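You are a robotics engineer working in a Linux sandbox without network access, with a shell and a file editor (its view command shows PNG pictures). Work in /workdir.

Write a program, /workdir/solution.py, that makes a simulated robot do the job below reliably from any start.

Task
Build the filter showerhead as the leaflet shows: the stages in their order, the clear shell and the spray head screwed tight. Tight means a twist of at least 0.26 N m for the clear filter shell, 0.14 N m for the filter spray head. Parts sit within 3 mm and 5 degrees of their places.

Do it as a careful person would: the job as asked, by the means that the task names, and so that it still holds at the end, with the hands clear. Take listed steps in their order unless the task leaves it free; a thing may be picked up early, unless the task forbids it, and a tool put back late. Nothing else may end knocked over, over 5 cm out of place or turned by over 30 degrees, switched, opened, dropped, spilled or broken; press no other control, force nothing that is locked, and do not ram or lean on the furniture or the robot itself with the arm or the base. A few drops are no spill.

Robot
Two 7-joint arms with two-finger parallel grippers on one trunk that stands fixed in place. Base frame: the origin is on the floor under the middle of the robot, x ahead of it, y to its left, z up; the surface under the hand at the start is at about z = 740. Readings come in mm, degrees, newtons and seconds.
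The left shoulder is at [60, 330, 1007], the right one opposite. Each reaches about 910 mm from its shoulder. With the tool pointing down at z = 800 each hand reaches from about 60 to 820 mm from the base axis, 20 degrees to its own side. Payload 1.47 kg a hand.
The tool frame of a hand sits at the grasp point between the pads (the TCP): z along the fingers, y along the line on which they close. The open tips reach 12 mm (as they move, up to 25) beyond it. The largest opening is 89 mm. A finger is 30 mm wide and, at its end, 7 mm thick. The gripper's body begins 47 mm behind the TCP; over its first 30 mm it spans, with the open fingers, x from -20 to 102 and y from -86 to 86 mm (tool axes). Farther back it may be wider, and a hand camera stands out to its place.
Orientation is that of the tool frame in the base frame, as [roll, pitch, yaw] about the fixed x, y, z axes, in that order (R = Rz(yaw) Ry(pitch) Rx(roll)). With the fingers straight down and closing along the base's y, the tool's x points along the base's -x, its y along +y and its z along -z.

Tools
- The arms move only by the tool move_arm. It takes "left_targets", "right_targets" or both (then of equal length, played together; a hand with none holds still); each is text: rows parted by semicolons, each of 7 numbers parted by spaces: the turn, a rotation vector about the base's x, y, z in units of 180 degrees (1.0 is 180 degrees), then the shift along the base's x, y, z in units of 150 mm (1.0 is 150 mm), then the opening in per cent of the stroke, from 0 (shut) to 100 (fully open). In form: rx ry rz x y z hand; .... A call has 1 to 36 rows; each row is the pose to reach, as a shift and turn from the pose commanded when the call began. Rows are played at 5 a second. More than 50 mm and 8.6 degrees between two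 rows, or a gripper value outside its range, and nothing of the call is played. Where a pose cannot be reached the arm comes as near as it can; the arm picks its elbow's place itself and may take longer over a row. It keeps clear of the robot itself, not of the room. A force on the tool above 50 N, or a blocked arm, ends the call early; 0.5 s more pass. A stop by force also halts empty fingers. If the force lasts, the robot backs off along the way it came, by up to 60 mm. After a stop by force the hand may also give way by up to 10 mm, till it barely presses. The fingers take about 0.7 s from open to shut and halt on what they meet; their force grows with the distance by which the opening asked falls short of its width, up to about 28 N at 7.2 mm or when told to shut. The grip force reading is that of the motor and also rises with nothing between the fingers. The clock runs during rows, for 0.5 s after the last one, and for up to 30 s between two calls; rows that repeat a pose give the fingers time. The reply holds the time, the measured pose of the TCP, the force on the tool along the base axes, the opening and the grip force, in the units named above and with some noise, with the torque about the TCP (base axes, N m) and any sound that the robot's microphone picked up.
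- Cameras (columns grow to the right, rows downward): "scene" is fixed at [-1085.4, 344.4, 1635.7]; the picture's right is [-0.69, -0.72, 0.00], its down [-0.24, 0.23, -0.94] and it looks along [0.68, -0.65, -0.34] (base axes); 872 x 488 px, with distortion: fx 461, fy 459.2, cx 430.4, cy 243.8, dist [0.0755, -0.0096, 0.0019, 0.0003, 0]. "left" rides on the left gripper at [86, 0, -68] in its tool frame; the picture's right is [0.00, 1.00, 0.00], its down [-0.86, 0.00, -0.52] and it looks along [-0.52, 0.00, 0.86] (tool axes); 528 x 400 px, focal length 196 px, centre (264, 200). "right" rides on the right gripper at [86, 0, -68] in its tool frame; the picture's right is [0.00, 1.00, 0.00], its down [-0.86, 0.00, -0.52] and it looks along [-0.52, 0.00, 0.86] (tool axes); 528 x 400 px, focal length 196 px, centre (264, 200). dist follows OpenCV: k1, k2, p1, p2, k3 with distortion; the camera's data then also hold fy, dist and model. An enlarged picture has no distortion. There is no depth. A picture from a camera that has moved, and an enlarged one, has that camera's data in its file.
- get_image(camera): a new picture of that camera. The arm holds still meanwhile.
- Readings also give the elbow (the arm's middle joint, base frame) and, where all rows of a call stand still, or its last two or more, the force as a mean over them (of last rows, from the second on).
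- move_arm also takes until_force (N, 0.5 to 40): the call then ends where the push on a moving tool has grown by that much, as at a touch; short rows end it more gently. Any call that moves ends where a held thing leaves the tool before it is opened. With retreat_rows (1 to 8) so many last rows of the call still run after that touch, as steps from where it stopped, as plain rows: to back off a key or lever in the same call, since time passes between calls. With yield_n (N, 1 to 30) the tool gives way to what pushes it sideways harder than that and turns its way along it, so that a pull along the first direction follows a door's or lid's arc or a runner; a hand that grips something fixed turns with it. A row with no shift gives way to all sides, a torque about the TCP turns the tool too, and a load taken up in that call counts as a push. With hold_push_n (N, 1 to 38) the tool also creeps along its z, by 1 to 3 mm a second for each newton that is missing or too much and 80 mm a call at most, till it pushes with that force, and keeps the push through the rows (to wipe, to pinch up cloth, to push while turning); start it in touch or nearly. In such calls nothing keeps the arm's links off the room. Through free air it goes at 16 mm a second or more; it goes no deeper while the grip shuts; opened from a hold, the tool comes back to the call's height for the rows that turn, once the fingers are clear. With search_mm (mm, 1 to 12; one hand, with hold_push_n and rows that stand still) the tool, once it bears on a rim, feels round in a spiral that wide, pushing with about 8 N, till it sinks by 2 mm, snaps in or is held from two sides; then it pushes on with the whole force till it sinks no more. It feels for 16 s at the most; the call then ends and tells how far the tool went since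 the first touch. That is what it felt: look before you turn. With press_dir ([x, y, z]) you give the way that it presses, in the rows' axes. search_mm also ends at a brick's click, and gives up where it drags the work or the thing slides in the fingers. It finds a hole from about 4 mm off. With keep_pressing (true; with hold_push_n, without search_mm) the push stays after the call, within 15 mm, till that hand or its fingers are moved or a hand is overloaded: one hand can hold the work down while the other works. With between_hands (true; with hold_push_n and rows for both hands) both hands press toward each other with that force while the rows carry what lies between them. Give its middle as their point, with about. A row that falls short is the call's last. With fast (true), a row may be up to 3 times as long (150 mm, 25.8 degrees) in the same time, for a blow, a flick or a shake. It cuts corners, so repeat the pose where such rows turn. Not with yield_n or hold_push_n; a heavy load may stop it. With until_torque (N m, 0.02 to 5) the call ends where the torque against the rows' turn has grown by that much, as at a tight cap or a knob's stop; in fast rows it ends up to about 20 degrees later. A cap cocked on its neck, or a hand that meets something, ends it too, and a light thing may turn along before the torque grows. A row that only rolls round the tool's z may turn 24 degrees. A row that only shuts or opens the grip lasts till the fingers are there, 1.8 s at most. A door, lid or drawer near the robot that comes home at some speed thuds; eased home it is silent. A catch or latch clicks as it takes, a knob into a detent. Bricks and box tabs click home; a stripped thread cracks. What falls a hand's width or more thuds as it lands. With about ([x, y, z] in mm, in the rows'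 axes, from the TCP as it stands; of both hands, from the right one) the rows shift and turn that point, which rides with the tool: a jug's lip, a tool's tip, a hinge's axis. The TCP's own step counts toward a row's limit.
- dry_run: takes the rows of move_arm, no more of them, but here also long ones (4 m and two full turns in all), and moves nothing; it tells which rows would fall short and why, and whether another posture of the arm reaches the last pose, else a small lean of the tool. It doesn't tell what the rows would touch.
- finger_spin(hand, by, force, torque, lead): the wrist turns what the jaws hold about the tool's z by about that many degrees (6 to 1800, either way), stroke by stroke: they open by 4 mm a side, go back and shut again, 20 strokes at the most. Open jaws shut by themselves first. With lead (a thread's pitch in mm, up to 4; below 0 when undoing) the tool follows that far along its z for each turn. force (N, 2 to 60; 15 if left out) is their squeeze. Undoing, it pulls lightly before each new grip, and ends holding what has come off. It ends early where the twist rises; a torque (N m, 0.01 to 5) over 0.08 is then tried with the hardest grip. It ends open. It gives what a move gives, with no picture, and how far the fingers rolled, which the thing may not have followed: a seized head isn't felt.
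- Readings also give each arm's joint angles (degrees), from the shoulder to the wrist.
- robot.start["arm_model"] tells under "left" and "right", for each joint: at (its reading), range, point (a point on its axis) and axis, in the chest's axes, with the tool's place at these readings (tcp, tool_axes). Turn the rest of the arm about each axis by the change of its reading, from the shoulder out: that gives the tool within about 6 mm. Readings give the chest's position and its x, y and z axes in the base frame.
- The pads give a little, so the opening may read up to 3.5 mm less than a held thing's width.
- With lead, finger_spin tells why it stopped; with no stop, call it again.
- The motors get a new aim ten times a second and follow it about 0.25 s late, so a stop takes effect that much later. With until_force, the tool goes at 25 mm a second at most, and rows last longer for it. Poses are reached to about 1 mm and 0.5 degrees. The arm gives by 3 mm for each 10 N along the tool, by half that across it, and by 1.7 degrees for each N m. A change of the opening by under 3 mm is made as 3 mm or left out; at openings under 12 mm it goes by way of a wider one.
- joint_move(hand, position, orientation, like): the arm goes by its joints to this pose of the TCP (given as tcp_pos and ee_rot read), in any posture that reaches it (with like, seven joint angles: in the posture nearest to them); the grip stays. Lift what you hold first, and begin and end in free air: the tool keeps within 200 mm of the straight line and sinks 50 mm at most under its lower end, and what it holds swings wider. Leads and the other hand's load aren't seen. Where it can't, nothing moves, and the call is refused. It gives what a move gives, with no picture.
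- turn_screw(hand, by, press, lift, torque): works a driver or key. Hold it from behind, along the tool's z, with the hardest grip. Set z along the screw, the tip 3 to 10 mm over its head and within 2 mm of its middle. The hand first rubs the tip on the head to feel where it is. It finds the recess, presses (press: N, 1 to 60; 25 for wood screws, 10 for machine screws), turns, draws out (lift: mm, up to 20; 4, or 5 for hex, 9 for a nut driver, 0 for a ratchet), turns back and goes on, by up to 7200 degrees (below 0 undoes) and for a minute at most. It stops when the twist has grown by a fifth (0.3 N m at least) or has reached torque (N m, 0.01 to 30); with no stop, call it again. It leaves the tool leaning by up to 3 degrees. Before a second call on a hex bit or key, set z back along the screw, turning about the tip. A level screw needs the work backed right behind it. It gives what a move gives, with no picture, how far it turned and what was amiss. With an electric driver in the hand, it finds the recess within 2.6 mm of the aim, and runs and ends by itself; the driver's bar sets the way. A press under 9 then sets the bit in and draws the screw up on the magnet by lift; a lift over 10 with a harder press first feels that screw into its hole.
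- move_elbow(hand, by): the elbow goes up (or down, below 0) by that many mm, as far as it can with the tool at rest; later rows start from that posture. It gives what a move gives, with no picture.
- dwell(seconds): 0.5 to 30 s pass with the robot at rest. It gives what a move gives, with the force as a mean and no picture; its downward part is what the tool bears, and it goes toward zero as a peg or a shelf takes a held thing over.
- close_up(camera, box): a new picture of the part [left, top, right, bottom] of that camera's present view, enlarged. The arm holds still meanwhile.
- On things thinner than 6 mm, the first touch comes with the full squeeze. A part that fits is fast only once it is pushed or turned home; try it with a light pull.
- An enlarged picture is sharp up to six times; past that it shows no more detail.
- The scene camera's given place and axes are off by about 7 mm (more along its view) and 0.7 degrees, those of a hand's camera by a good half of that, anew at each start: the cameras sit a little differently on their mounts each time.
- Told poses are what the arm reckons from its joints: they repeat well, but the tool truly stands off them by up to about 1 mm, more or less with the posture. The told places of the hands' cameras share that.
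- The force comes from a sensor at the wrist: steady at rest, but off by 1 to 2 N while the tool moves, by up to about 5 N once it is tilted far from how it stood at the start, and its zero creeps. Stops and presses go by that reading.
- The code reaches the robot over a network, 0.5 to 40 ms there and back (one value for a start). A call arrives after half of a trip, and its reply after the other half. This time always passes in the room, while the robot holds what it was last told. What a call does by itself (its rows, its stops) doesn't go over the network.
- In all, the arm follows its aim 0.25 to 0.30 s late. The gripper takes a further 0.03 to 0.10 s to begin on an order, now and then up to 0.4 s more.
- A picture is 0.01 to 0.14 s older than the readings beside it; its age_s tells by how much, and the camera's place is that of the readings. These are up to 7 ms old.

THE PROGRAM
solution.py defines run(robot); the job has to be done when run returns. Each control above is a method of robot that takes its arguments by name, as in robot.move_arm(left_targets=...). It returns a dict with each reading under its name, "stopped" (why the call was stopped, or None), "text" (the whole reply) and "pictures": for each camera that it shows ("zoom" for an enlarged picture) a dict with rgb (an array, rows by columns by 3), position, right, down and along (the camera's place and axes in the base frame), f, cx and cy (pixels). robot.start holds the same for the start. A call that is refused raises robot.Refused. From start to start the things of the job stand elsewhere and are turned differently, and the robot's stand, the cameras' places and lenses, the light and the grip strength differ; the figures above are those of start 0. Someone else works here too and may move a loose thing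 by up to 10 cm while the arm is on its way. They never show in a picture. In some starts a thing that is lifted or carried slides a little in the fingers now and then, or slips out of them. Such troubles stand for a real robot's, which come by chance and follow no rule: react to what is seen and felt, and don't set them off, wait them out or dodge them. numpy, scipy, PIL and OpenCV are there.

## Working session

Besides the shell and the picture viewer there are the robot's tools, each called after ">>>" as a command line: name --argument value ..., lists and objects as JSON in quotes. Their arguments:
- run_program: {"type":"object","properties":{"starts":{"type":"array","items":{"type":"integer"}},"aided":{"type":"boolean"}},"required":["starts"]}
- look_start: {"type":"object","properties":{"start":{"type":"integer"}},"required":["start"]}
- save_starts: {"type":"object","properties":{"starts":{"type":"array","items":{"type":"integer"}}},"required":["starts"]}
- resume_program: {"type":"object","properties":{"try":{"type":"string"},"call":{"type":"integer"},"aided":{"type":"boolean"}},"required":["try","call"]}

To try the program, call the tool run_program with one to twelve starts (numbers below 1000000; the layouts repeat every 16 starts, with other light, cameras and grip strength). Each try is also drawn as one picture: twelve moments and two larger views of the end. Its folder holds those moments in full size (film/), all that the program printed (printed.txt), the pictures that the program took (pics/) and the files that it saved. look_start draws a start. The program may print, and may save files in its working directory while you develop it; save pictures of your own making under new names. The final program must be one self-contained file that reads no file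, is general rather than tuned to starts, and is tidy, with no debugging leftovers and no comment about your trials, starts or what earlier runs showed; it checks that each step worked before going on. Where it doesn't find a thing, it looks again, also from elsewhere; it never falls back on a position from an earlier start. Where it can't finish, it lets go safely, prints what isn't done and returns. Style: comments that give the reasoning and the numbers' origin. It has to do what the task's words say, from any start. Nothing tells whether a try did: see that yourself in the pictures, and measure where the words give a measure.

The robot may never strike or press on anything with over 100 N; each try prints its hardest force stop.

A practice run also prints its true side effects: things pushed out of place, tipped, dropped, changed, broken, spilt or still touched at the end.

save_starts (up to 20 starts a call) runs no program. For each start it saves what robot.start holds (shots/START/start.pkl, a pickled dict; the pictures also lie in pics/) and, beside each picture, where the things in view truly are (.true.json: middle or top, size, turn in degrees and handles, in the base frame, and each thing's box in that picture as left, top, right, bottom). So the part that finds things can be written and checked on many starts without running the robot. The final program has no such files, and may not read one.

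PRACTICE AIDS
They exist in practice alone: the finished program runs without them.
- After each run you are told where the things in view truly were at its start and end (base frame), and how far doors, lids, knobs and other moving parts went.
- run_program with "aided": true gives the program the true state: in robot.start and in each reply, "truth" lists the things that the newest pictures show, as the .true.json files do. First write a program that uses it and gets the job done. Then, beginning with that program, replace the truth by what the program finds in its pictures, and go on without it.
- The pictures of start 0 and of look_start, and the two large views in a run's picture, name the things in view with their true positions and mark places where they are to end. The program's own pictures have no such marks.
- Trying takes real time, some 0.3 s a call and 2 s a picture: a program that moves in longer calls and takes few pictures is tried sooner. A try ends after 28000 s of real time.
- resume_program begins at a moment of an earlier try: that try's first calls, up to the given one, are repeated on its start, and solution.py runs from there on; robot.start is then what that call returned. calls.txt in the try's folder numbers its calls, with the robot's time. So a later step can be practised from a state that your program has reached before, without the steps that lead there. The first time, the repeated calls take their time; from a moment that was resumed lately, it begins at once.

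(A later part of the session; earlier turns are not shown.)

```bash
cd /workdir; cat dev/src/50_plan.py; cat dev/src/35_parts.py
```

```text
# ------------------------------------------------------------------ planning

class Relief:
    """The height of whatever stands on the table, in cells of a millimetre. Hands come straight
    down onto their work, so a pose is free if the hand lies above the relief."""
    SIZE = 1200
    MARGINS = {2: 80, 4: 45, 8: 15, 15: 0}  # mm kept from other things: the cost of keeping no more

    def __init__(self, table, close=()):
        """close: the parts that the hand works on. It may come as near to them as to the board."""
        self.corner = table.board.origin[:2] - self.SIZE / 2
        near = np.full((self.SIZE, self.SIZE), table.board.origin[2] + TABLE_TOP, np.float32)
        for x, y, half_x, half_y, top in BLOCKS:
            corners = table.board.world([x, y, top] + np.sign(level(np.arange(45, 360, 90))) * [half_x, half_y, 0])
            cv2.fillConvexPoly(near, np.column_stack(self.cells(corners)[::-1]), corners[0, 2])
        near, others = near - 1.5, np.zeros_like(near)  # fingertips may brush the ground
        clouds = [(near if part in close else others, part.shape.cloud(pose, 1.5) + UP)
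                  for part, pose in table.things()]
        if table.leaflet:
            sheet = SHEET_MIDDLE + grid(215, 2, LEFT, SHEET_UP * 0.72)
            clouds.append((others, table.leaflet.world(sheet - AHEAD * 15)))  # its place is known less well
        for heights, points in clouds:
            np.maximum.at(heights, self.cells(points), points[:, 2])
        near, self.others, self.layers = cv2.dilate(near, disc(1)), cv2.dilate(others, disc(5)), {}
        for margin in self.MARGINS:
            more = margin - max(self.layers, default=0)
            others = cv2.dilate(others, disc(more)) + more
            self.layers[margin] = np.maximum(near, others)

    def cells(self, points):
        return tuple(np.clip(points[:, :2] - self.corner + 0.5, 0, self.SIZE - 1).astype(np.int32).T)

    def headroom(self, points, margin):
        """How far the points may sink and still keep this margin."""
        return (points[:, 2] - self.layers[margin][self.cells(points)]).min()

    def screens(self, point, eye):
        """Whether one of the other things stands in the line of sight."""
        line = np.linspace(point, eye, 50)
        return (line[:, 2] < self.others[self.cells(line)]).any()

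    def crowding(self, points):
        """A cost for how near the points are to other things; infinite where they touch."""
        kept = itertools.takewhile(lambda margin: self.headroom(points, margin) > -0.01, self.MARGINS)
        return min((self.MARGINS[margin] for margin in kept), default=np.inf)


Plan = collections.namedtuple("Plan", "cost arm hold hand gap", defaults=[np.inf] + [None] * 4)
SPINS = np.arange(0, 360, 15)
RELEASE = 8  # mm by which the fingers open to let go
CRAMPED = 150  # from this cost on, a plan has only a few millimetres or degrees to spare


def cheapest(plans, surcharge=lambda plan: 0):
    """The surcharge is slow to reckon, so it is added only to the plans that can still win."""
    best = Plan()
    for plan in sorted(plans, key=lambda plan: plan.cost):
        if plan.cost < best.cost:
            best = min(best, plan._replace(cost=plan.cost + surcharge(plan)), key=lambda plan: plan.cost)
    return best


def hands(hold, pose, spins=SPINS):
    """The hands in which a part that is held so has this pose, one for each spin about its axis."""
    for spin in spins:
        axes = basis(pose.axis) @ turn(UP * spin) @ basis(hold.axis, LEFT).T
        if axes[2, 2] < 0.05:  # never from below
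            yield Frame(pose.foot - axes @ hold.foot, axes)


def aligned(hand, hold, pose):
    """The hand, turned as little as can be and shifted so that the part that it holds has this pose."""
    axes = turn(swing(hand.axes @ hold.axis, pose.axis)) @ hand.axes
    return Frame(pose.foot - axes @ hold.foot, axes)


def awkwardness(arm, hand):
    """A cost for working there: least with the fingers down, on the arm's own side."""
    return 0.8 * slant(hand) + 0.03 * abs(arm.winding(hand) - 90) + 0.03 * (400 - arm.sign * hand.origin[1])


def strained(plans, lift):
    """The cheapest plan, counting the arm's strain at its hand and lift mm higher."""
    return cheapest(plans, lambda plan: 2 * plan.arm.strain(plan.hand, plan.hand.shifted(UP * lift)))


def plan_placing(arm, part, hold, target, relief, fall, spins=SPINS):
    """The best hand for letting go of the part at the target, or up to fall mm above it where there is no room."""
    cloud, plans = np.r_[hand_cloud(round(part.width)), hand_cloud(round(part.width + RELEASE))], []
    for hand in hands(hold, target, spins):
        points = hand.world(cloud)
        above = max(0, -relief.headroom(points, 2))
        if above <= fall:
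            cost = above + relief.crowding(points + UP * above) + awkwardness(arm, hand)
            plans.append(Plan(cost, arm, hold, hand.shifted(UP * above)))
    return strained(plans, 35 - min(relief.headroom(target.foot[None], 2), 0))  # the part comes down over the tube


def plan_grip(arm, part, hold, pose, relief):
    """The best hand and opening for taking the part in this hold."""
    shut, plans = hand_cloud(round(part.width + 5)), []  # the fingers reach deeper as they close
    for hand in hands(hold, pose):
        cost, gap = min((relief.crowding(hand.world(np.r_[hand_cloud(round(gap)), shut])) + extra, gap)
                        for gap, extra in ((part.width + 18, 0), (part.width + 9, 20)))
        cost += 60 * relief.screens(pose.at(part.shape.height / 2), hand.world(CAMERA.origin))
        plans.append(Plan(cost + awkwardness(arm, hand), arm, hold, hand, gap))
    return strained(plans, HOVER)


def plan_grips(table, arms, part, holds, step):
    """The best grip of each arm on a loose part in each hold; a hold costs step more than the one before it."""
    relief = Relief(table, [part] + table.under(part))
    grips = [plan_grip(arm, part, hold, table.loose[part], relief) for hold in holds for arm in arms]
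    return [grip._replace(cost=grip.cost + step * (k // len(arms))) for k, grip in enumerate(grips)]


def plan_carrying(grips, part, target, relief, fall):
    """The best of the grips, counting what it costs to let go of the part at the target."""
    return cheapest(grips, lambda grip: plan_placing(grip.arm, part, grip.hold, target, relief, fall).cost)


def plan_transfer(table, arms, part):
    """The best grip on a loose part among those in which it can also be put in its place."""
    relief = Relief(table.supposing(table.built, {part: None}), table.built)
    return plan_carrying(plan_grips(table, arms, part, part.holds, 2), part, table.seat(part), relief, part.fall)


def plan_pressing(table, arms, part, pose):
    """A plan with two hands whose fingertips bear on a seated ring. The palm has to pass the tube,
    28 mm off the axis, so each hand bears on one half of the ring only, with the pads' corners."""
    aside = 28
    gap = 2 * np.sqrt((part.shape.radius - 3) ** 2 - (aside - 16) ** 2)
    relief, points = Relief(table, table.built), hand_cloud(round(gap + RELEASE)) + AHEAD * 2  # it may brush the tube
    around, plans = list(hands(hold(0, (-aside, 0, tip(gap)), part.shape.height), table.seat(part))), []
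    for arm, change in zip(arms, (0, 30)):  # the arm that has just looked knows the place best
        costs = [strained([Plan(relief.crowding(hand.world(points)), arm, hand=hand)], HOVER).cost
                 + awkwardness(arm, hand) + change for hand in around]
        # Best are the highest side first, then the opposite one, 12 spins on.
        for i, apart in itertools.product(range(len(around)), range(9, 16)):
            cost = costs[i] + costs[i - apart] + 20 * abs(apart - 12) + 150 * pose.axis @ around[i].axes[:, 0]
            plans.append(Plan(cost, arm, None, [around[i], around[i - apart]], gap))
    if not cheapest(plans).arm:
        raise Failure("there is no room to press it home")
    return cheapest(plans)


def plan_move(table, arms, part, before):
    """For a part that can't go straight onto the parts before it: a grip, and a pose in which to lay it down so
    that it can, or at least rests in a less awkward attitude. None if there is no such move."""
    grips = plan_grips(table, arms, part, part.moving_holds(), 0.4)
    relief = Relief(table.supposing(table.built, {part: None}))
    present = np.argmin(abs(np.array(part.tilts) - angle(table.loose[part].axis, UP)))
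    for tilt in part.tilts[:present + 1]:
        moves = []
        for spot, axis in itertools.product(table.free_spots(part), attitudes(tilt, 45)):
            target = table.set_down(part.shape, Pose(spot - axis * part.shape.height / 2, axis))
            moves.append((plan_carrying(grips, part, target, relief, part.drop), target))
        # Along the base's y, a lying part can be taken again from either end.
        for grip, target in sorted(moves, key=lambda move: move[0].cost + 40 * abs(move[1].axis[0])):
            later = table.supposing(before, {part: target})
            if grip.cost < np.inf and (tilt != part.tilts[present] or plan_transfer(later, arms, part).cost < CRAMPED):
                return grip, target
    return None


def in_the_way(table, arms, part):
    """The loose neighbours without which the part could be taken."""
    for other, pose in list(table.loose.items()):
        if other is not part and norm(pose.foot - table.loose[part].foot) < 200:  # the hand's half width and a shell
            without = table.supposing(table.built, {other: None})
            if plan_transfer(without, arms, part).arm or plan_move(without, arms, part, table.built):
                yield other


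def plan_drag(table, arms, part):
    """For a part that the fingers can't get round: a plan whose fingertips bear on its top,
    and a shift by which they can slide it to where it has more room. None if there is no such shift."""
    pose, relief = table.loose[part], Relief(table.supposing(table.built, {part: None}))
    middle, cloud, lying = pose.at(part.waist), part.shape.cloud(pose), abs(pose.axis[2]) < 0.7
    gap = 0 if lying else max(round(2 * part.shape.radius) - 14, 0)  # the tips, 7 mm thick, stand just within its rim
    top = Pose([*middle[:2], cloud[norm((cloud - middle)[:, :2]) < gap / 2 + 8, 2].max()])
    candidates = [hand for hold in by_tips(gap, 0, range(-72, 73, 18)) for hand in hands(hold, top)]
    ways = bearing(pose.axis) + np.array([-12, 0, 12, 168, 180, 192]) if lying else SPINS  # or it would roll away
    shifts = np.concatenate([level(ways) * length for length in (40, 60, 80)])
    gains = table.room(part, middle + shifts) - table.room(part, middle[None])
    for by in shifts[np.argsort(-gains)[:(gains > 5).sum()]]:
        steps = np.linspace(0 * by, by, 6)
        # It may stay in touch with what it lies against, but not run into it.
        if all(relief.headroom(cloud + step, 2) > min(relief.headroom(cloud, 2), 0) - 1 for step in steps):
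            swept = [(hand.world(hand_cloud(gap)) + steps[:, None]).reshape(-1, 3) for hand in candidates]
            plan = strained([Plan(cost + awkwardness(arm, hand), arm, None, hand, gap)
                             for hand, cost in zip(candidates, map(relief.crowding, swept)) for arm in arms], HOVER)
            if plan.arm:
                return plan, by
    return None


# ----------------------------------------------------------------- the parts

def hold(lean, point, height):
    """A way to hold a part, as its pose in the tool frame: it is upright while the hand leans so,
    and its axis passes through the point at this height over its foot."""
    axis = UP @ tool(0, lean)
    return Pose(np.array(point) - axis * height, axis)


def by_tips(width, lowest, leans):
    """Holds in which the pads reach down to this height over the part's foot. The more the
    hand leans, the nearer to the pads' low corner the part sits, so that they still overlap it."""
    return [hold(lean, (x, 0, tip(width)), lowest + (16 - abs(x)) * np.sin(np.radians(abs(lean))))
            for lean, x in zip(leans, np.clip(np.array(leans) / 2.2, -15, 15))]


def by_wall(depth, lean):
    """Holds of the soft seal, which would fold in a grip across it. The pads' corners pinch its wall
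    (26.8 mm from its axis) and reach depth below its middle; a whole edge would pull it straight."""
    t = np.radians(-lean)
    return [hold(lean, (depth / np.sin(t) / 2 - 16, side, tip(4) - depth / np.cos(t) / 2), 2) for side in (26.8, -26.8)]


class Part:
    """A part of the kit.
    width: what the opening reads while it is held.
    seat: the height of its foot over the base's foot, once it is in its place.
    fall: how far above its seat it may be let go, where the hand can't reach deeper and the tube guides it.
    hue, brightness: its colour (see HUES), and the range of tint()'s third number less the board's.
    speckle: the range of its pattern's strength (see looks_right).
    coloured: the piece of it that has this colour.
    tilts: the angles from upright at which its axis can rest, from the one it is laid out with to the most awkward.
    waist: the height at which it is held for moving it from one of these to another.
    drop: how far above the ground it may then be let go.
    slide: how far it can slide along its axis and still be held, if that is more than the usual clearance."""
    hue, brightness, speckle, tilts, thread = "grey", (-0.3, 9), (0, 9), (0,), None
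    waist = fall = drop = slide = 0

    def __init__(self, name, shape, width, holds, **traits):
        self.name, self.shape, self.coloured, self.width, self.holds = name, shape, shape, width, holds
        vars(self).update(traits)

    def moving_holds(self):
        """Its usual holds, and holds from every direction: by the pads' middle,
        or near one of their corners for when the ground is close."""
        places = ((0, min(10, self.shape.radius / 2)), (-11, 4), (11, 4)) if self.waist else ()
        points = [(x, 0, tip(self.width) - depth) for x, depth in places]
        return self.holds + [hold(lean, point, self.waist) for point in points for lean in range(-165, 180, 15)]

    def mirrors(self, axis):
        """Whether it lies so that mostly its chrome shows."""
        return self.coloured is not self.shape and axis[2] < 0.9

    def looks_right(self, view, pose):
        """Whether a close picture shows its colour at this pose, and its pattern: only the dark
        holes tell a steel screen from the cotton stage. For chrome, the outline has to do."""
        millimetre = 1 / view.grain(pose.foot)
        inside = cv2.erode(view.silhouette(self.coloured, pose), disc(millimetre)) > 0
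        if self.mirrors(pose.axis) or not inside.any():
            return self.mirrors(pose.axis)
        brightness = tint(view.rgb)[..., 2]
        dark, light = np.percentile((brightness - cv2.GaussianBlur(brightness, (0, 0), millimetre))[inside], [20, 80])
        log('     like', view.likeness(self)[inside].mean().round(2), 'speckle', (light - dark).round(3))  #DEV
        return view.likeness(self)[inside].mean() > 0.5 and self.speckle[0] <= light - dark < self.speckle[1]


# lead: mm a turn. length: mm from the first touch to the seat. tight: the twist that the task asks for.
Thread = collections.namedtuple("Thread", "lead length tight")
LEANS = (0, -15, 15, -30, 30)
STAGES = {"cotton": dict(speckle=(0, 0.18)), "copper": dict(hue="orange", brightness=(-9, 9)),
          "carbon": dict(brightness=(-9, 0.15)), "mineral": dict(hue="blue", brightness=(-9, 9))}


def kit(stages):
    """The parts in the leaflet's order, given that of the four stages. Their seats follow from their heights."""
    def screen(name, seat):
        holds = by_tips(44.7, -2.5, LEANS) + by_tips(44.7, 0, LEANS)  # the latter are for a screen that is off its peg
        return Part(name, SCREEN, 44.7, holds, seat=seat, fall=14, speckle=(0.18, 9))

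    # The leaning hand lets the tube pass between palm and camera. The shallow holds are for a seal off its rails.
    seal_holds = by_wall(5.5, -48) + by_wall(5.5, -35) + by_wall(2.2, -48)
    # From above for turning the shell; from the side for taking it as it lies and standing it up.
    shell_holds = [hold(lean, 0 * UP, 80) for lean in LEANS] + [
        hold(lean, 0 * UP, 60 if lean < 0 else 76) for lean in (-80, -70, 80, -60, 70, 60)]
    restrictor_holds = by_tips(13.4, 10, LEANS + (-45, 45)) + [  # the latter are for a restrictor that lies on its side
        hold(lean, (16 * np.sign(lean), 0, tip(13.4) - 4), 10) for lean in (-85, -90, 85, 90)]
    return [
        Part("base", BASE, 12, [hold(lean, 0 * UP, 90) for lean in LEANS], seat=0, speckle=(0, 0.08),
             coloured=BASE_BOSS, tilts=(0, 52, 104.5), waist=75, slide=40),
        Part("seal", SEAL, 4, seal_holds, seat=30, fall=20, hue="red", brightness=(-9, 9)),
        screen("lower screen", 44),
        *(Part(name + " stage", STAGE, 44.9, by_tips(44.9, 3, LEANS), seat=48 + 14 * k, fall=14, tilts=(0, 90), waist=7,
               **STAGES[name]) for k, name in enumerate(stages)),
        screen("upper screen", 104),
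        Part("shell", SHELL, 54, shell_holds, seat=34, speckle=(0, 0.08), tilts=(91, 0), waist=55,
             thread=Thread(3.0, 9, 0.26)),
        Part("restrictor", RESTRICTOR, 13.4, restrictor_holds, seat=138, hue="green", brightness=(-9, 9),
             tilts=(0, 90, 180), waist=5, drop=6),
        Part("spray head", HEAD, 57.6, [hold(lean, UP * 6, 58) for lean in LEANS], seat=136, speckle=(0.07, 0.3),
             coloured=HEAD_FACE, tilts=(0, 75, 180), waist=57, thread=Thread(1.8, 7, 0.14))]
```

```bash
cd /workdir; cat dev/src/40_table.py; cat dev/src/30_arm.py
```

```text
# ----------------------------------------------------------------- the table

# The board's frame lies in the middle of its top. Its blocks, as middle, half sizes and top:
# the board itself, the socket's block, the seal's two rails and three pegs.
BLOCKS = np.array([(0, 0, 160, 265, 0), (25, 0, 36, 36, 16), (-85, 109, 31, 2.5, 7), (-85, 141, 31, 2.5, 7),
                   (-85, 215, 10, 10, 8), (-85, -215, 10, 10, 8), (100, 125, 10, 10, 8)])
TABLE_TOP = -8.0  # the board is 8 mm thick
STRAY = 250  # mm beyond the board up to which parts are sought; the arms reach no farther
SOCKET = np.array([25, 0, 16.0])  # the middle of its rim
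BORDER = *rectangle(0, AHEAD, LEFT, 156.2, 261.2), 1, 0.7  # the inner edge of the board's white border

# The leaflet measures 420 by 300 mm and leans back by 30 degrees; its frame lies on the table, 5 mm under its edge.
SHEET_UP = turn(LEFT * 30) @ UP
SHEET_MIDDLE = SHEET_UP * 155
SHEET = *rectangle(SHEET_MIDDLE, LEFT, SHEET_UP, -210, -150), 2, 0.4  # negative sizes: the light side is inside
STAGE_PANELS = ((-80, 233), (-161, 233), (161, 145), (81, 145))  # the new part in steps 4 to 7: leftward, upward
# The stages' printed tint(), less the paper's.
PRINTED = {"cotton": (0, 0, -0.3), "copper": (0.4, -0.57, -0.8), "carbon": (0, 0, -1.3), "mineral": (-0.5, 0.35, -0.7)}



class Table:
    """What is known of the things on the table."""

    def __init__(self, board):
        self.board = board
        self.leaflet = None
        self.loose = {}  # part: pose
        self.built = []  # the parts that are in their places
        self.fast = set()  # the parts that the hand has felt come home
        self.refuted = collections.defaultdict(list)  # part: poses that a closer look has belied

    def supposing(self, built, moved):
        """The table as it would be with these parts built, and with others moved (to None: taken away)."""
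        other = copy.copy(self)
        other.built = built
        other.loose = {part: pose for part, pose in {**self.loose, **moved}.items() if pose and part not in built}
        return other

    def seat(self, part):
        return Pose(self.board.world(SOCKET * [1, 1, 0] + UP * part.seat))

    def top(self):
        """The height of the highest point of what is built, or of the empty socket's rim."""
        return self.board.origin[2] + max([SOCKET[2]] + [part.seat + part.shape.height for part in self.built])

    def things(self, *without):
        placed = {**self.loose, **{part: self.seat(part) for part in self.built}}
        return [(part, pose) for part, pose in placed.items() if part not in without]

    def under(self, part):
        """What is built, if a loose part lies on that; else nothing."""
        return self.built if norm((self.loose[part].foot - self.seat(part).foot)[:2]) < 20 else []

    def ground(self, points):
        """The height of the table, or of the board and its blocks, under each point."""
        over = (abs(self.board.local(points)[..., None, :2] - BLOCKS[:, :2]) <= BLOCKS[:, 2:4]).all(-1)
        return self.board.origin[2] + np.where(over, BLOCKS[:, 4], TABLE_TOP).max(-1)

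    def set_down(self, shape, pose):
        """The pose, raised or lowered till the part just touches the ground."""
        points = shape.cloud(pose)
        return pose.shifted(UP * (self.ground(points) - points[:, 2]).max())

    def room(self, part, spots):
        """How far these spots are from the other things, the blocks, the work and the leaflet.
        The higher a thing is, the less its distance counts."""
        local = self.board.local(spots)[:, :2]
        blocks = norm(np.maximum(abs(local[:, None] - BLOCKS[1:, :2]) - BLOCKS[1:, 2:4], 0)).min(1)
        others = [norm((spots - pose.at(other.shape.height / 2))[:, :2]) for other, pose in self.things(part)]
        return np.min([2.2 * blocks, 0.6 * norm(local - SOCKET[:2]), -self.leaflet.local(spots)[:, 0], *others], 0)

    def free_spots(self, part):
        """The spot with the most room on each half of the board."""
        spots = grid(195, 5, AHEAD * 0.45)
        room = self.room(part, self.board.world(spots))
        return [self.board.world(spots[(room * (side * spots[:, 1] > 0)).argmax()]) for side in (1, -1)]

    def resting(self, shape, pose):
        """How a part may rest about here: level on any ground within 6 mm, or, where it
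        overhangs a step, tipped any way that brings its middle lower than it was on the step."""
        middle = shape.height / 2
        heights = {round(self.set_down(shape, pose.shifted(by)).foot[2], 1) for by in grid(6, 6)}
        tipped = [self.set_down(shape, pose.turned(level(way) * tilt, pose.at(middle)).shifted(level(way - 90) * 4))
                  for way in range(0, 360, 30) for tilt in (8, 16, 24)]
        return ([pose.shifted(UP * (height - pose.foot[2])) for height in heights],
                [p for p in tipped if p.at(middle)[2] < max(heights) + pose.axis[2] * middle - 0.5])

    def examine(self, part, view, rough):
        """The exact pose of a loose part, from a close picture and a rough pose."""
        shape, view, middle = part.shape, view.among(self.things(part)), part.shape.height / 2
        step = np.degrees(3 / max(middle, shape.radius))  # this turn moves its ends by 3 mm
        lying = abs(rough.axis[2]) < 0.7
        if lying:
            ends = [rough] if shape.reversible else [rough, rough.reversed(shape.height)]
            starts = [pose for end in ends for pose in search(
                shape, view, [end.turned(UP * step * k, end.at(middle)) for k in range(-4, 5)], grid(16, 2), 1.5)[:1]]
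        else:
            starts = [rough.turned(swing(rough.axis, UP * np.sign(rough.axis[2])), rough.at(middle))]
        flat, tipped = ([rough], []) if angle(rough.axis, UP) < 4 else ([], [rough])  # a shadow may mislead the search
        for start in starts:
            levels, tips = self.resting(shape, start)
            flat += search(shape, view, levels, grid(9, 1.1))[:2]
            tipped += search(shape, view, tips, grid(9, 1.1))[:2]
        flat = [fit(shape, [view], pose, (3, 3, 0.5), 0.7 * step if lying else 0.1) for pose in flat]
        tipped = [fit(shape, [view], pose, (3, 3, 1), 3) for pose in tipped]
        # A free tilt always fits a little better, so it has to fit clearly better.
        return max(flat + tipped, key=lambda pose: pose.quality + 0.06 * (pose in flat))

    def drift(self, view, before):
        """How far from its noted place a close picture shows what is built; None if it doesn't show.
        before: more parts that may be in front of it, with their poses."""
        stack, seat, view = Stack(self.built), self.seat(self.built[0]), view.among({**self.loose, **before}.items())
        pose = fit(stack, [view], search(stack, view, [seat], grid(6, 0.75))[0], (2, 2, 0.4), 0.3)
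        middle = self.built[-1].seat / 2 + 44  # about the middle of its widest parts, where the fit is best
        log('LOCATE', pose.at(middle) - seat.at(middle), pose, versus(self.built[0], pose))  #DEV
        return pose.at(middle) - seat.at(middle) if pose.quality > 0.8 * SURE else None

    def on_stack(self, part, views):
        """The pose in which the last picture shows the part on what is built; None if it doesn't."""
        seat, shape = self.seat(part), part.shape
        if shape is SEAL:  # the flange under it has nearly the same outline, and the seal may sit steeply cocked
            sights = [(view, self.drift(view, {part: seat})) for view in views]
            pose = trace_seal(part, [(view, drift) for view, drift in sights if drift is not None], seat)
            log('STACK', part.name, pose.foot - seat.foot, pose, versus(part, pose))  #DEV
            return pose if pose.quality > SURE else None
        drift = self.supposing(self.built + [part], {}).drift(views[-1], {}) if views[1:] else None
        if drift is not None:  # where the first look has failed, the board may have been nudged
            self.board, seat = self.board.shifted(drift * [1, 1, 0]), seat.shifted(drift * [1, 1, 0])
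        view = views[-1].among(self.things())
        poses = [seat.shifted(UP * z) for z in np.arange(0, self.top() - seat.foot[2] + 2)]
        starts = search(shape, view, poses, grid(1, 1))[:3]
        pose = clearest(fit(shape, [view], start, (0.3, 0.3, 3), 1.5) for start in starts)
        inside = view.silhouette(part.coloured, pose) > 0
        coloured = shape is SHELL or view.likeness(part)[inside].sum() > 0.4 * inside.sum()  # the shell is clear
        log('STACK', part.name, pose.foot - seat.foot, pose, versus(part, pose), coloured)  #DEV
        return pose if coloured and pose.quality > SURE and pose.foot[2] > seat.foot[2] - 2.5 else None

    def brown(self, view):
        """The board's tint in a picture of the table."""
        points = self.board.world(grid(250, 12, AHEAD * 0.6))
        return np.median(tint(view.colours(points))[view.shows(points)], 0)

    def appearance(self, part, axis, view):
        """The shape by which the part shows in a picture of the table, and how much like it each pixel is."""
        like = view.likeness(part)
        if not part.mirrors(axis):
            return part.coloured, like
        # Chrome has no colour of its own, but unlike shadows and edges its gleams vary in every direction.
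        size = 3 + int(4 / self.grain(view))
        gleams = cv2.cornerMinEigenVal(np.float32(view.hues()[1]), size)
        gleams = np.float32(gleams > max(0.025 ** 2, 6 * np.percentile(gleams, 40)))  # well over the sensor's grain
        return part.shape, np.maximum(like, 0.7 * cv2.erode(cv2.dilate(gleams, disc(size)), disc(1.5 * size)))

    def grain(self, view):
        return view.grain(view.on_level(view.middle, self.board.origin[2]))

    def still_there(self, part, view):
        """Whether a picture of the table shows the part where it was last seen."""
        pose, grain = self.loose[part], self.grain(view)
        shape, like = self.appearance(part, pose.axis, view)
        merit, by = match(like, view.silhouette(shape, pose), 2 + 5 / grain, 8)
        if merit: log('   still', part.name, round(merit, 2), round(norm(by) * grain, 1))  #DEV
        return merit > 0.3 and norm(by) * grain < 4

    def spot(self, part, view, tilt):
        """Rough poses with this tilt in which the part would account for a patch in a picture of the table."""
        axes, middle, grain = attitudes(tilt, 10), part.shape.height / 2, self.grain(view)
        shape, like = self.appearance(part, axes[0], view)
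        # Where other things are known to show, a colour says little either way.
        if self.leaflet:
            cv2.fillConvexPoly(like, cv2.convexHull(view.project(self.leaflet.world(SHEET[0])).astype(np.int32)), 0.4)
        for other, pose in self.things(part):
            like[view.silhouette(other.shape, pose) > 0] *= 0.3
        size = part.shape.radius / grain
        patches = cv2.GaussianBlur(like, (0, 0), 0.75 * size) - cv2.GaussianBlur(like, (0, 0), 1.5 * size)
        # The table's wood is brown like the board, unlike the floor and the robot beyond its edge.
        on_table = cv2.GaussianBlur(np.float32(view.hues()[0] == "brown"), (0, 0), 35 / grain) > 0.25
        rows, columns = np.nonzero((patches == cv2.dilate(patches, disc(size))) & (patches > 0.015) & on_table)
        seeds, reach = np.c_[columns, rows][np.argsort(-patches[rows, columns])], BLOCKS[0, 2:4] + STRAY
        seeds = [seed for seed in seeds
                 if (abs(self.board.local(view.on_level(seed, self.board.origin[2]))[:2]) < reach).all()]
        found = []
        for seed in seeds[:8]:
            matches = []
            for axis in axes:
                pose = self.set_down(part.shape, Pose(view.on_level(seed, self.board.origin[2]) - axis * middle, axis))
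                patch = shape.cloud(pose).mean(0)
                pose = pose.shifted(view.on_level(seed, patch[2]) - patch)
                merit, by = match(like, view.silhouette(shape, pose), 2 + 5 / grain, int(size) + 2)
                place = view.on_level(view.project(pose.at(middle)) + by, pose.at(middle)[2])
                matches.append(Pose(place - axis * middle, axis, merit))
            found.append(clearest(matches))
        return [pose for pose in found if pose.quality > 0.3 and view.shows(shape.cloud(pose)).mean() > 0.8]


def read_leaflet(view, leaflet):
    """The stages' names in the order of the leaflet's steps 4 to 7; None if they don't all show clearly.
    Each of these panels shows the new stage in full colour, with bare paper on both sides of it."""
    misfits = []
    for u, v in STAGE_PANELS:
        patch = LEFT * u + SHEET_UP * v + grid(6, 1, LEFT * 2, SHEET_UP)
        stage, paper = (np.median(tint(view.colours(leaflet.world(points))), 0)
                        for points in (patch, np.r_[patch + LEFT * 32, patch - LEFT * 32]))
        misfits.append({name: norm(stage - paper - colour) for name, colour in PRINTED.items()})
    worst, order = min((max(panel[name] for panel, name in zip(misfits, order)), order)
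                       for order in itertools.permutations(PRINTED))
    log('   panels', round(worst, 2), order, *[np.array([*m.values()]) for m in misfits])  #DEV
    return order if worst < 0.3 else None  # a third of the least difference between two of the colours


def match(like, silhouette, band, reach):
    """How much more like there is inside the silhouette than in a band round it, at the best
    shift within reach, and that shift. All in pixels."""
    if not silhouette.any():
        return 0.0, np.zeros(2)
    around = cv2.dilate(silhouette, disc(band)) - cv2.dilate(silhouette, disc(1))
    x, y, width, height = cv2.boundingRect(around | silhouette)
    weights = (silhouette / silhouette.sum() - around / around.sum())[y:y + height, x:x + width]
    window = np.pad(like, reach, "edge")[y:y + height + 2 * reach, x:x + width + 2 * reach]
    _, merit, _, place = cv2.minMaxLoc(cv2.matchTemplate(window, weights.astype(np.float32), cv2.TM_CCORR))
    return merit, np.array(place) - reach


# ----------------------------------------------------------------- the robot

STROKE = 88.8  # what the opening reads when the fingers are wide open
# A hand's camera in its tool frame; the axes are right, down and along.
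CAMERA = Frame([86.5, 0.5, -67.0], np.array([[0, 1, 0], [-0.8565, 0, -0.5162], [-0.5162, 0, 0.8565]]).T)
FRONT_BOXES = 7  # so many of hand_boxes lie in front of the camera
SHOULDER, REST = (60, 330), (330, 430)  # of the left arm; a resting hand stands in front of its shoulder


def tip(opening):
    """How far the fingertips reach beyond the TCP: they swing on links of 55 mm,
    from 12 mm when open to 25 mm at most."""
    return np.sqrt(55 ** 2 - (opening / 2 - 8.9) ** 2) - 30


def hand_boxes(opening):
    """The hand as boxes (lowest and highest corner) in the tool frame: from the robot's
    description, and farther back as measured in pictures."""
    y, z = opening / 2, tip(opening)
    finger = [((-16, y, z - 42), (16, y + 7, z)),  # pad
              ((-8, y + 7, z - 42), (8, y + 13, z - 8)),  # its backing
              ((-15, y + 2, z - 66), (15, y + 24, z - 42))]  # knuckle
    finger += [((a[0], -b[1], a[2]), (b[0], -a[1], b[2])) for a, b in finger]
    return np.array(finger + [((-21, -54, -80), (21, 54, -47)),  # palm
                              ((-8, -y - 44, -95), (8, y + 44, -47)),  # outer links
                              ((-61, -59, -150), (41, 59, -76)),  # body
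                              ((67, -25, -108), (108, 25, -56)),  # camera
                              ((30, -12, -138), (93, 12, -88)),  # its strut
                              ((-55, -55, -210), (55, 55, -150)),  # flange
                              ((-75, -75, -340), (75, 75, -210))], float)  # wrist


@functools.lru_cache(maxsize=None)
def hand_cloud(opening):
    """Points on the hand's surface in the tool frame: 3 mm apart on the fingers, 7 mm elsewhere."""
    faces = []
    for low, high in hand_boxes(opening):
        ticks = [np.linspace(a, b, int((b - a) / (3 if high[2] > 0 else 7)) + 2) for a, b in zip(low, high)]
        points = np.stack(np.meshgrid(*ticks), -1).reshape(-1, 3)
        faces.append(points[((points == low) | (points == high)).any(1)])
    return np.concatenate(faces)


def behind_hand(hand, opening, eye, points):
    """Which points the hand hides from its own camera at eye."""
    eye, rays = hand.local(eye), (points - eye) @ hand.axes + 1e-9
    hidden = np.zeros(points.shape[:-1], bool)
    for box in hand_boxes(opening)[:FRONT_BOXES]:
        low, high = (box[0] - eye) / rays, (box[1] - eye) / rays
        enter, leave = np.minimum(low, high).max(-1), np.maximum(low, high).min(-1)
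        hidden |= (enter < leave) & (enter < 1) & (leave > 0)
    return hidden


def viewpoint(point, axes, distance, right=0.0, down=0.0):
    """The hand with these axes whose camera sees the point at this distance,
    so many degrees right of and under the picture's middle."""
    ray = unit(np.r_[np.tan(np.radians([right, down])), 1])
    return Frame(point - axes @ CAMERA.world(ray * distance), axes)


class Arm:
    """One arm with its gripper and camera."""

    def __init__(self, robot, side):
        self.robot, self.side, self.sign = robot, side, 1 if side == "left" else -1
        self.model = {name: np.array(value) for name, value in robot.start["arm_model"][side].items()}
        self.chest = np.array(robot.start["chest position"])
        self.lens = robot.start["pictures"][side]
        self.mount_error = np.zeros(6)
        self.offset = np.zeros(3)  # of this arm's told places from the frame that both arms share
        self.gap = STROKE  # the opening asked for
        self.part = self.hold = None  # what the hand holds, and its pose in the tool frame
        self.askew = False  # whether it has been seen not to have that pose
        self.brown = None  # the board's tint in this arm's camera
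        self.missed = []  # poses that it didn't reach in the present step
        self.read(robot.start)

    def read(self, reply):
        position, orientation, self.force, self.torque, self.joints = (
            np.array(reply[f"{self.side}_{name}"], float)
            for name in ("tcp_pos", "ee_rot", "wrist_force", "wrist_torque", "joint angles"))
        self.hand = Frame(position - self.offset, Rotation.from_euler("xyz", orientation, degrees=True).as_matrix())
        self.opening = float(reply[self.side + "_opening"])
        self.stopped = reply.get("stopped")
        trace(self, reply)  #DEV

    # -- kinematics

    def forward(self, joints):
        """The hand at these joint angles, and each joint's point and axis."""
        rotation, shift, points, axes = np.eye(3), self.chest, [], []
        turns = turn(self.model["axis"] * (joints - self.model["at"])[:, None])
        for point, axis, own in zip(self.model["point"], self.model["axis"], turns):
            points.append(rotation @ point + shift)
            axes.append(rotation @ axis)
            rotation, shift = rotation @ own, points[-1] - rotation @ own @ point
        hand = Frame(rotation @ self.model["tcp"] + shift, rotation @ self.model["tool_axes"].T)
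        return hand, np.array(points), np.array(axes)

    def winding(self, hand):
        """The hand's heading, counted toward the arm's own side from -30 to 330 degrees:
        that is the last joint's range, so a hand must never turn through -30."""
        return (self.sign * (bearing(hand.axes[:, 1]) - 90) + 30) % 360 - 30

    def posture(self, hand):
        """Joint angles with the elbow up that put the hand there; None where it is out of reach."""
        azimuth = -self.sign * bearing(hand.world(-UP * 250) - self.chest - self.model["point"][0])
        joints = np.array([azimuth, 0, 0, 115, 0, 65, azimuth - 180 + self.winding(hand)])
        freedom = np.array([1, 1, 0.3, 1, 1, 1, 1])
        for _ in range(20):
            now, points, pivots = self.forward(joints)
            error = np.r_[(hand.origin - now.origin) / 5, turn_of(hand.axes @ now.axes.T)]  # 5 mm count as a degree
            if norm(error) < 0.2:
                return joints
            slopes = np.r_[np.radians(np.cross(pivots, now.origin - points)).T / 5, pivots.T] * freedom
            change = freedom * (slopes.T @ np.linalg.solve(slopes @ slopes.T + 0.002 * np.eye(6), error))
            joints = joints + change * min(1, 25 / abs(change).max())
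        return None

    def allows(self, hand):
        """Whether the pose is within the last joint's range, keeps the wrist away from
        the other, resting arm, and isn't like one that the arm has just failed to reach."""
        mirrored = hand.world(-UP * 210)[:2] * [1, -self.sign]
        return (-15 <= self.winding(hand) <= 305 and norm(mirrored - SHOULDER) > 270 and norm(mirrored - REST) > 220
                and all(norm(turn_of(hand.axes @ other.axes.T)) > 10 or norm(hand.origin - other.origin) > 200
                        for other in self.missed))

    def strain(self, *hands):
        """By how many degrees these poses bring the arm too near to a joint's end, a straight elbow
        or a straight wrist (where it flips over); infinite from 18 on."""
        worst = 0.0
        for hand in hands:
            joints = self.posture(hand) if self.allows(hand) else None
            if joints is None:
                return np.inf
            spare = np.minimum(joints - self.model["range"][:, 0], self.model["range"][:, 1] - joints)
            wrist = joints[5] * np.sin(np.radians(max(abs(joints[4]), 90)))  # its least bend as the hand comes upright
            worst = max(worst, *([28, 28, 28, 24, 28, 28, 33] - spare), 48 - joints[3], 30 - wrist)
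            if worst > 18:
                return np.inf
        return worst

    def way(self, start, goal, step=40.0):
        """Poses along the straight way, the hand turning the way that its wrist allows.
        A slanting hand comes upright for the turn, or the wrist might pass through straight."""
        twist = self.sign * (self.winding(goal) - self.winding(start))
        if min(slant(start), slant(goal)) > 20 and abs(twist) > 20:
            middle = Frame((start.origin + goal.origin) / 2, tool(self.sign * self.winding(start) + twist / 2))
            return self.way(start, middle, step) + self.way(middle, goal, step)
        tip_over, by = turn_of(turn(-UP * twist) @ goal.axes @ start.axes.T), goal.origin - start.origin
        count = int(np.ceil(max(norm(by) / step, norm(UP * twist + tip_over) / 7, 1)))
        return [Frame(start.origin + by * s, turn(UP * twist * s) @ turn(tip_over * s) @ start.axes)
                for s in np.arange(1, count + 1) / count]

    def cloud(self):
        """Points on the hand, at its present opening and the one asked for, and wherever the held part may be."""
        own = hand_cloud(round(self.opening))
        if not self.part:
            return np.r_[own, hand_cloud(round(self.gap))]
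        held = np.vstack([self.part.shape.cloud(self.hold) - self.hold.axis * by for by in {0, self.part.slide}])
        return np.r_[own, unit(cube(5, 1)) * norm(held).max() if self.askew else held]

    # -- motion

    def call(self, control, **arguments):
        try:
            self.read(control(**arguments))
        except self.robot.Refused as refusal:
            raise Failure(f"the robot refused a move ({refusal})") from refusal

    def row_to(self, goal):
        """The turn and the shift that take the hand to the goal."""
        return turn_of(goal.axes @ self.hand.axes.T), goal.origin - self.hand.origin

    def play(self, rows, **options):
        """rows: (turn, shift) from the commanded pose. Tells whether the options ended the call."""
        opening = np.clip(self.gap / STROKE * 100, 0, 100)
        text = "; ".join(" ".join(f"{v:.5f}" for v in (*np.divide(rotation, 180), *np.divide(shift, 150), opening))
                         for rotation, shift in rows)
        self.call(self.robot.move_arm, **{self.side + "_targets": text}, **options)
        if self.stopped and np.any(rows) and not options:
            raise Failure("the arm was stopped on its way: " + self.stopped)
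        return bool(self.stopped)

    def shift(self, by, step=40.0, rest=0, **options):
        """A straight move from the commanded pose, step mm a row, then rest rows standing still."""
        count = int(np.clip(np.ceil(norm(by) / step), 1, 36 - rest))
        shares = [(k + 1) / count for k in range(count)] + [1] * rest
        return self.play([(0 * UP, by * share) for share in shares], **options)

    def roll(self, by, step, lead=0.0, **options):
        """Turns an upright hand clockwise, step degrees a row, sinking by lead mm a turn."""
        turns = np.linspace(0, by, int(abs(by) / step) + 2)[1:]
        return self.play([(-UP * t, -UP * lead * t / 360) for t in turns], fast=True, **options)

    def follow(self, way):
        """Through free air along these poses. Tells whether the hand got to the last."""
        for first in range(0, len(way), 20):  # 20 rows stay under the half turn that a rotation vector can tell
            leg = way[first:first + 20]
            self.play([self.row_to(hand) for hand in leg + leg[-1:]])
            twist, off = self.row_to(leg[-1])
            if norm(off) > 6 or norm(twist) > 1.5:  # several times the arm's stated 1 mm and 0.5 degrees
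                return False
        return bool(way)

    def settle(self, goal, within=0.4):
        """Moves exactly. A joint sticks till it is about 0.1 degrees off its aim, which leaves the
        tool up to a millimetre off; so the aim is nudged about until the reading is right."""
        if norm(self.row_to(goal)).max() > 3:
            self.follow(self.way(self.hand, goal, 20))
        for attempt in range(6):
            twist, off = self.row_to(goal)
            if max(norm(off), norm(twist)) > 8:
                raise Failure("the arm doesn't reach its aim")
            twist = twist * (norm(twist) > 0.4)
            if norm(off * [1, 1, 0.4]) < within + 0.04 * attempt and not twist.any():
                break
            nudge = off * (0.5 if norm(off) < 1.5 else 1)
            self.play([(twist, nudge + UP * lift) for lift in (3, 1.5, 0, 0)])

    def lower(self, height, force, step=5.0):
        """Straight down to this height of the TCP, or till something bears the hand; after a
        mere graze it goes on. Returns how far short it ended."""
        before = np.inf
        while height + 0.5 < self.hand.origin[2] < before - 1:
            before = self.hand.origin[2]
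            if not self.shift(UP * (height - before), step, rest=1, until_force=force):
                break
        short = self.hand.origin[2] - height
        if short > 2 and not self.stopped:  # the arm has given way and still presses
            self.shift(UP * short, until_force=40)
        return short

    def grip(self, gap):
        self.gap = gap
        self.shift(0 * UP, rest=1)

    def swing_to(self, goal, joints=None, halvings=3):
        """Goes to a pose by the joints, into the elbow-up posture whatever the present one is.
        The robot refuses a way that sags by over 50 mm; each half of it sags only a quarter as much."""
        joints = self.posture(goal) if joints is None else joints
        try:
            self.call(self.robot.joint_move, hand=self.side, position=(goal.origin + self.offset).tolist(),
                      orientation=Rotation.from_matrix(goal.axes).as_euler("xyz", degrees=True).tolist(),
                      like=joints.tolist())
        except Failure:
            if not halvings:
                raise
            between = (self.joints + joints) / 2
            middle = Frame((self.hand.origin + goal.origin) / 2, self.forward(between)[0].axes)
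            self.swing_to(middle, between, halvings - 1)
            self.swing_to(goal, joints, halvings - 1)

    # -- the camera

    def look(self, point=None, radius=0.0):
        """A picture; given a point, an enlarged one of the ball with this radius round it."""
        if point is None:
            return View(self.robot.get_image(camera=self.side)["pictures"][self.side], self)
        q = CAMERA.local(self.hand.local(point)) - self.mount_error[:3]
        size = np.array(self.lens["rgb"].shape[1::-1])
        middle = np.array([self.lens["cx"], self.lens["cy"]]) + self.lens["f"] * q[:2] / q[2]
        share = np.clip(2 * radius * self.lens["f"] * norm(q) / q[2] ** 2 / size[1], 1 / 6, 1)
        corner = np.clip(middle - size * share / 2, 0, size * (1 - share))
        box = np.round(np.r_[corner, corner + size * share]).astype(int).tolist()
        return View(self.robot.close_up(camera=self.side, box=box)["pictures"]["zoom"], self)

    def look_at(self, shape, pose, spare=14.0):
        return self.look(pose.at(shape.height / 2), max(shape.radius, shape.height / 2) + spare)
```

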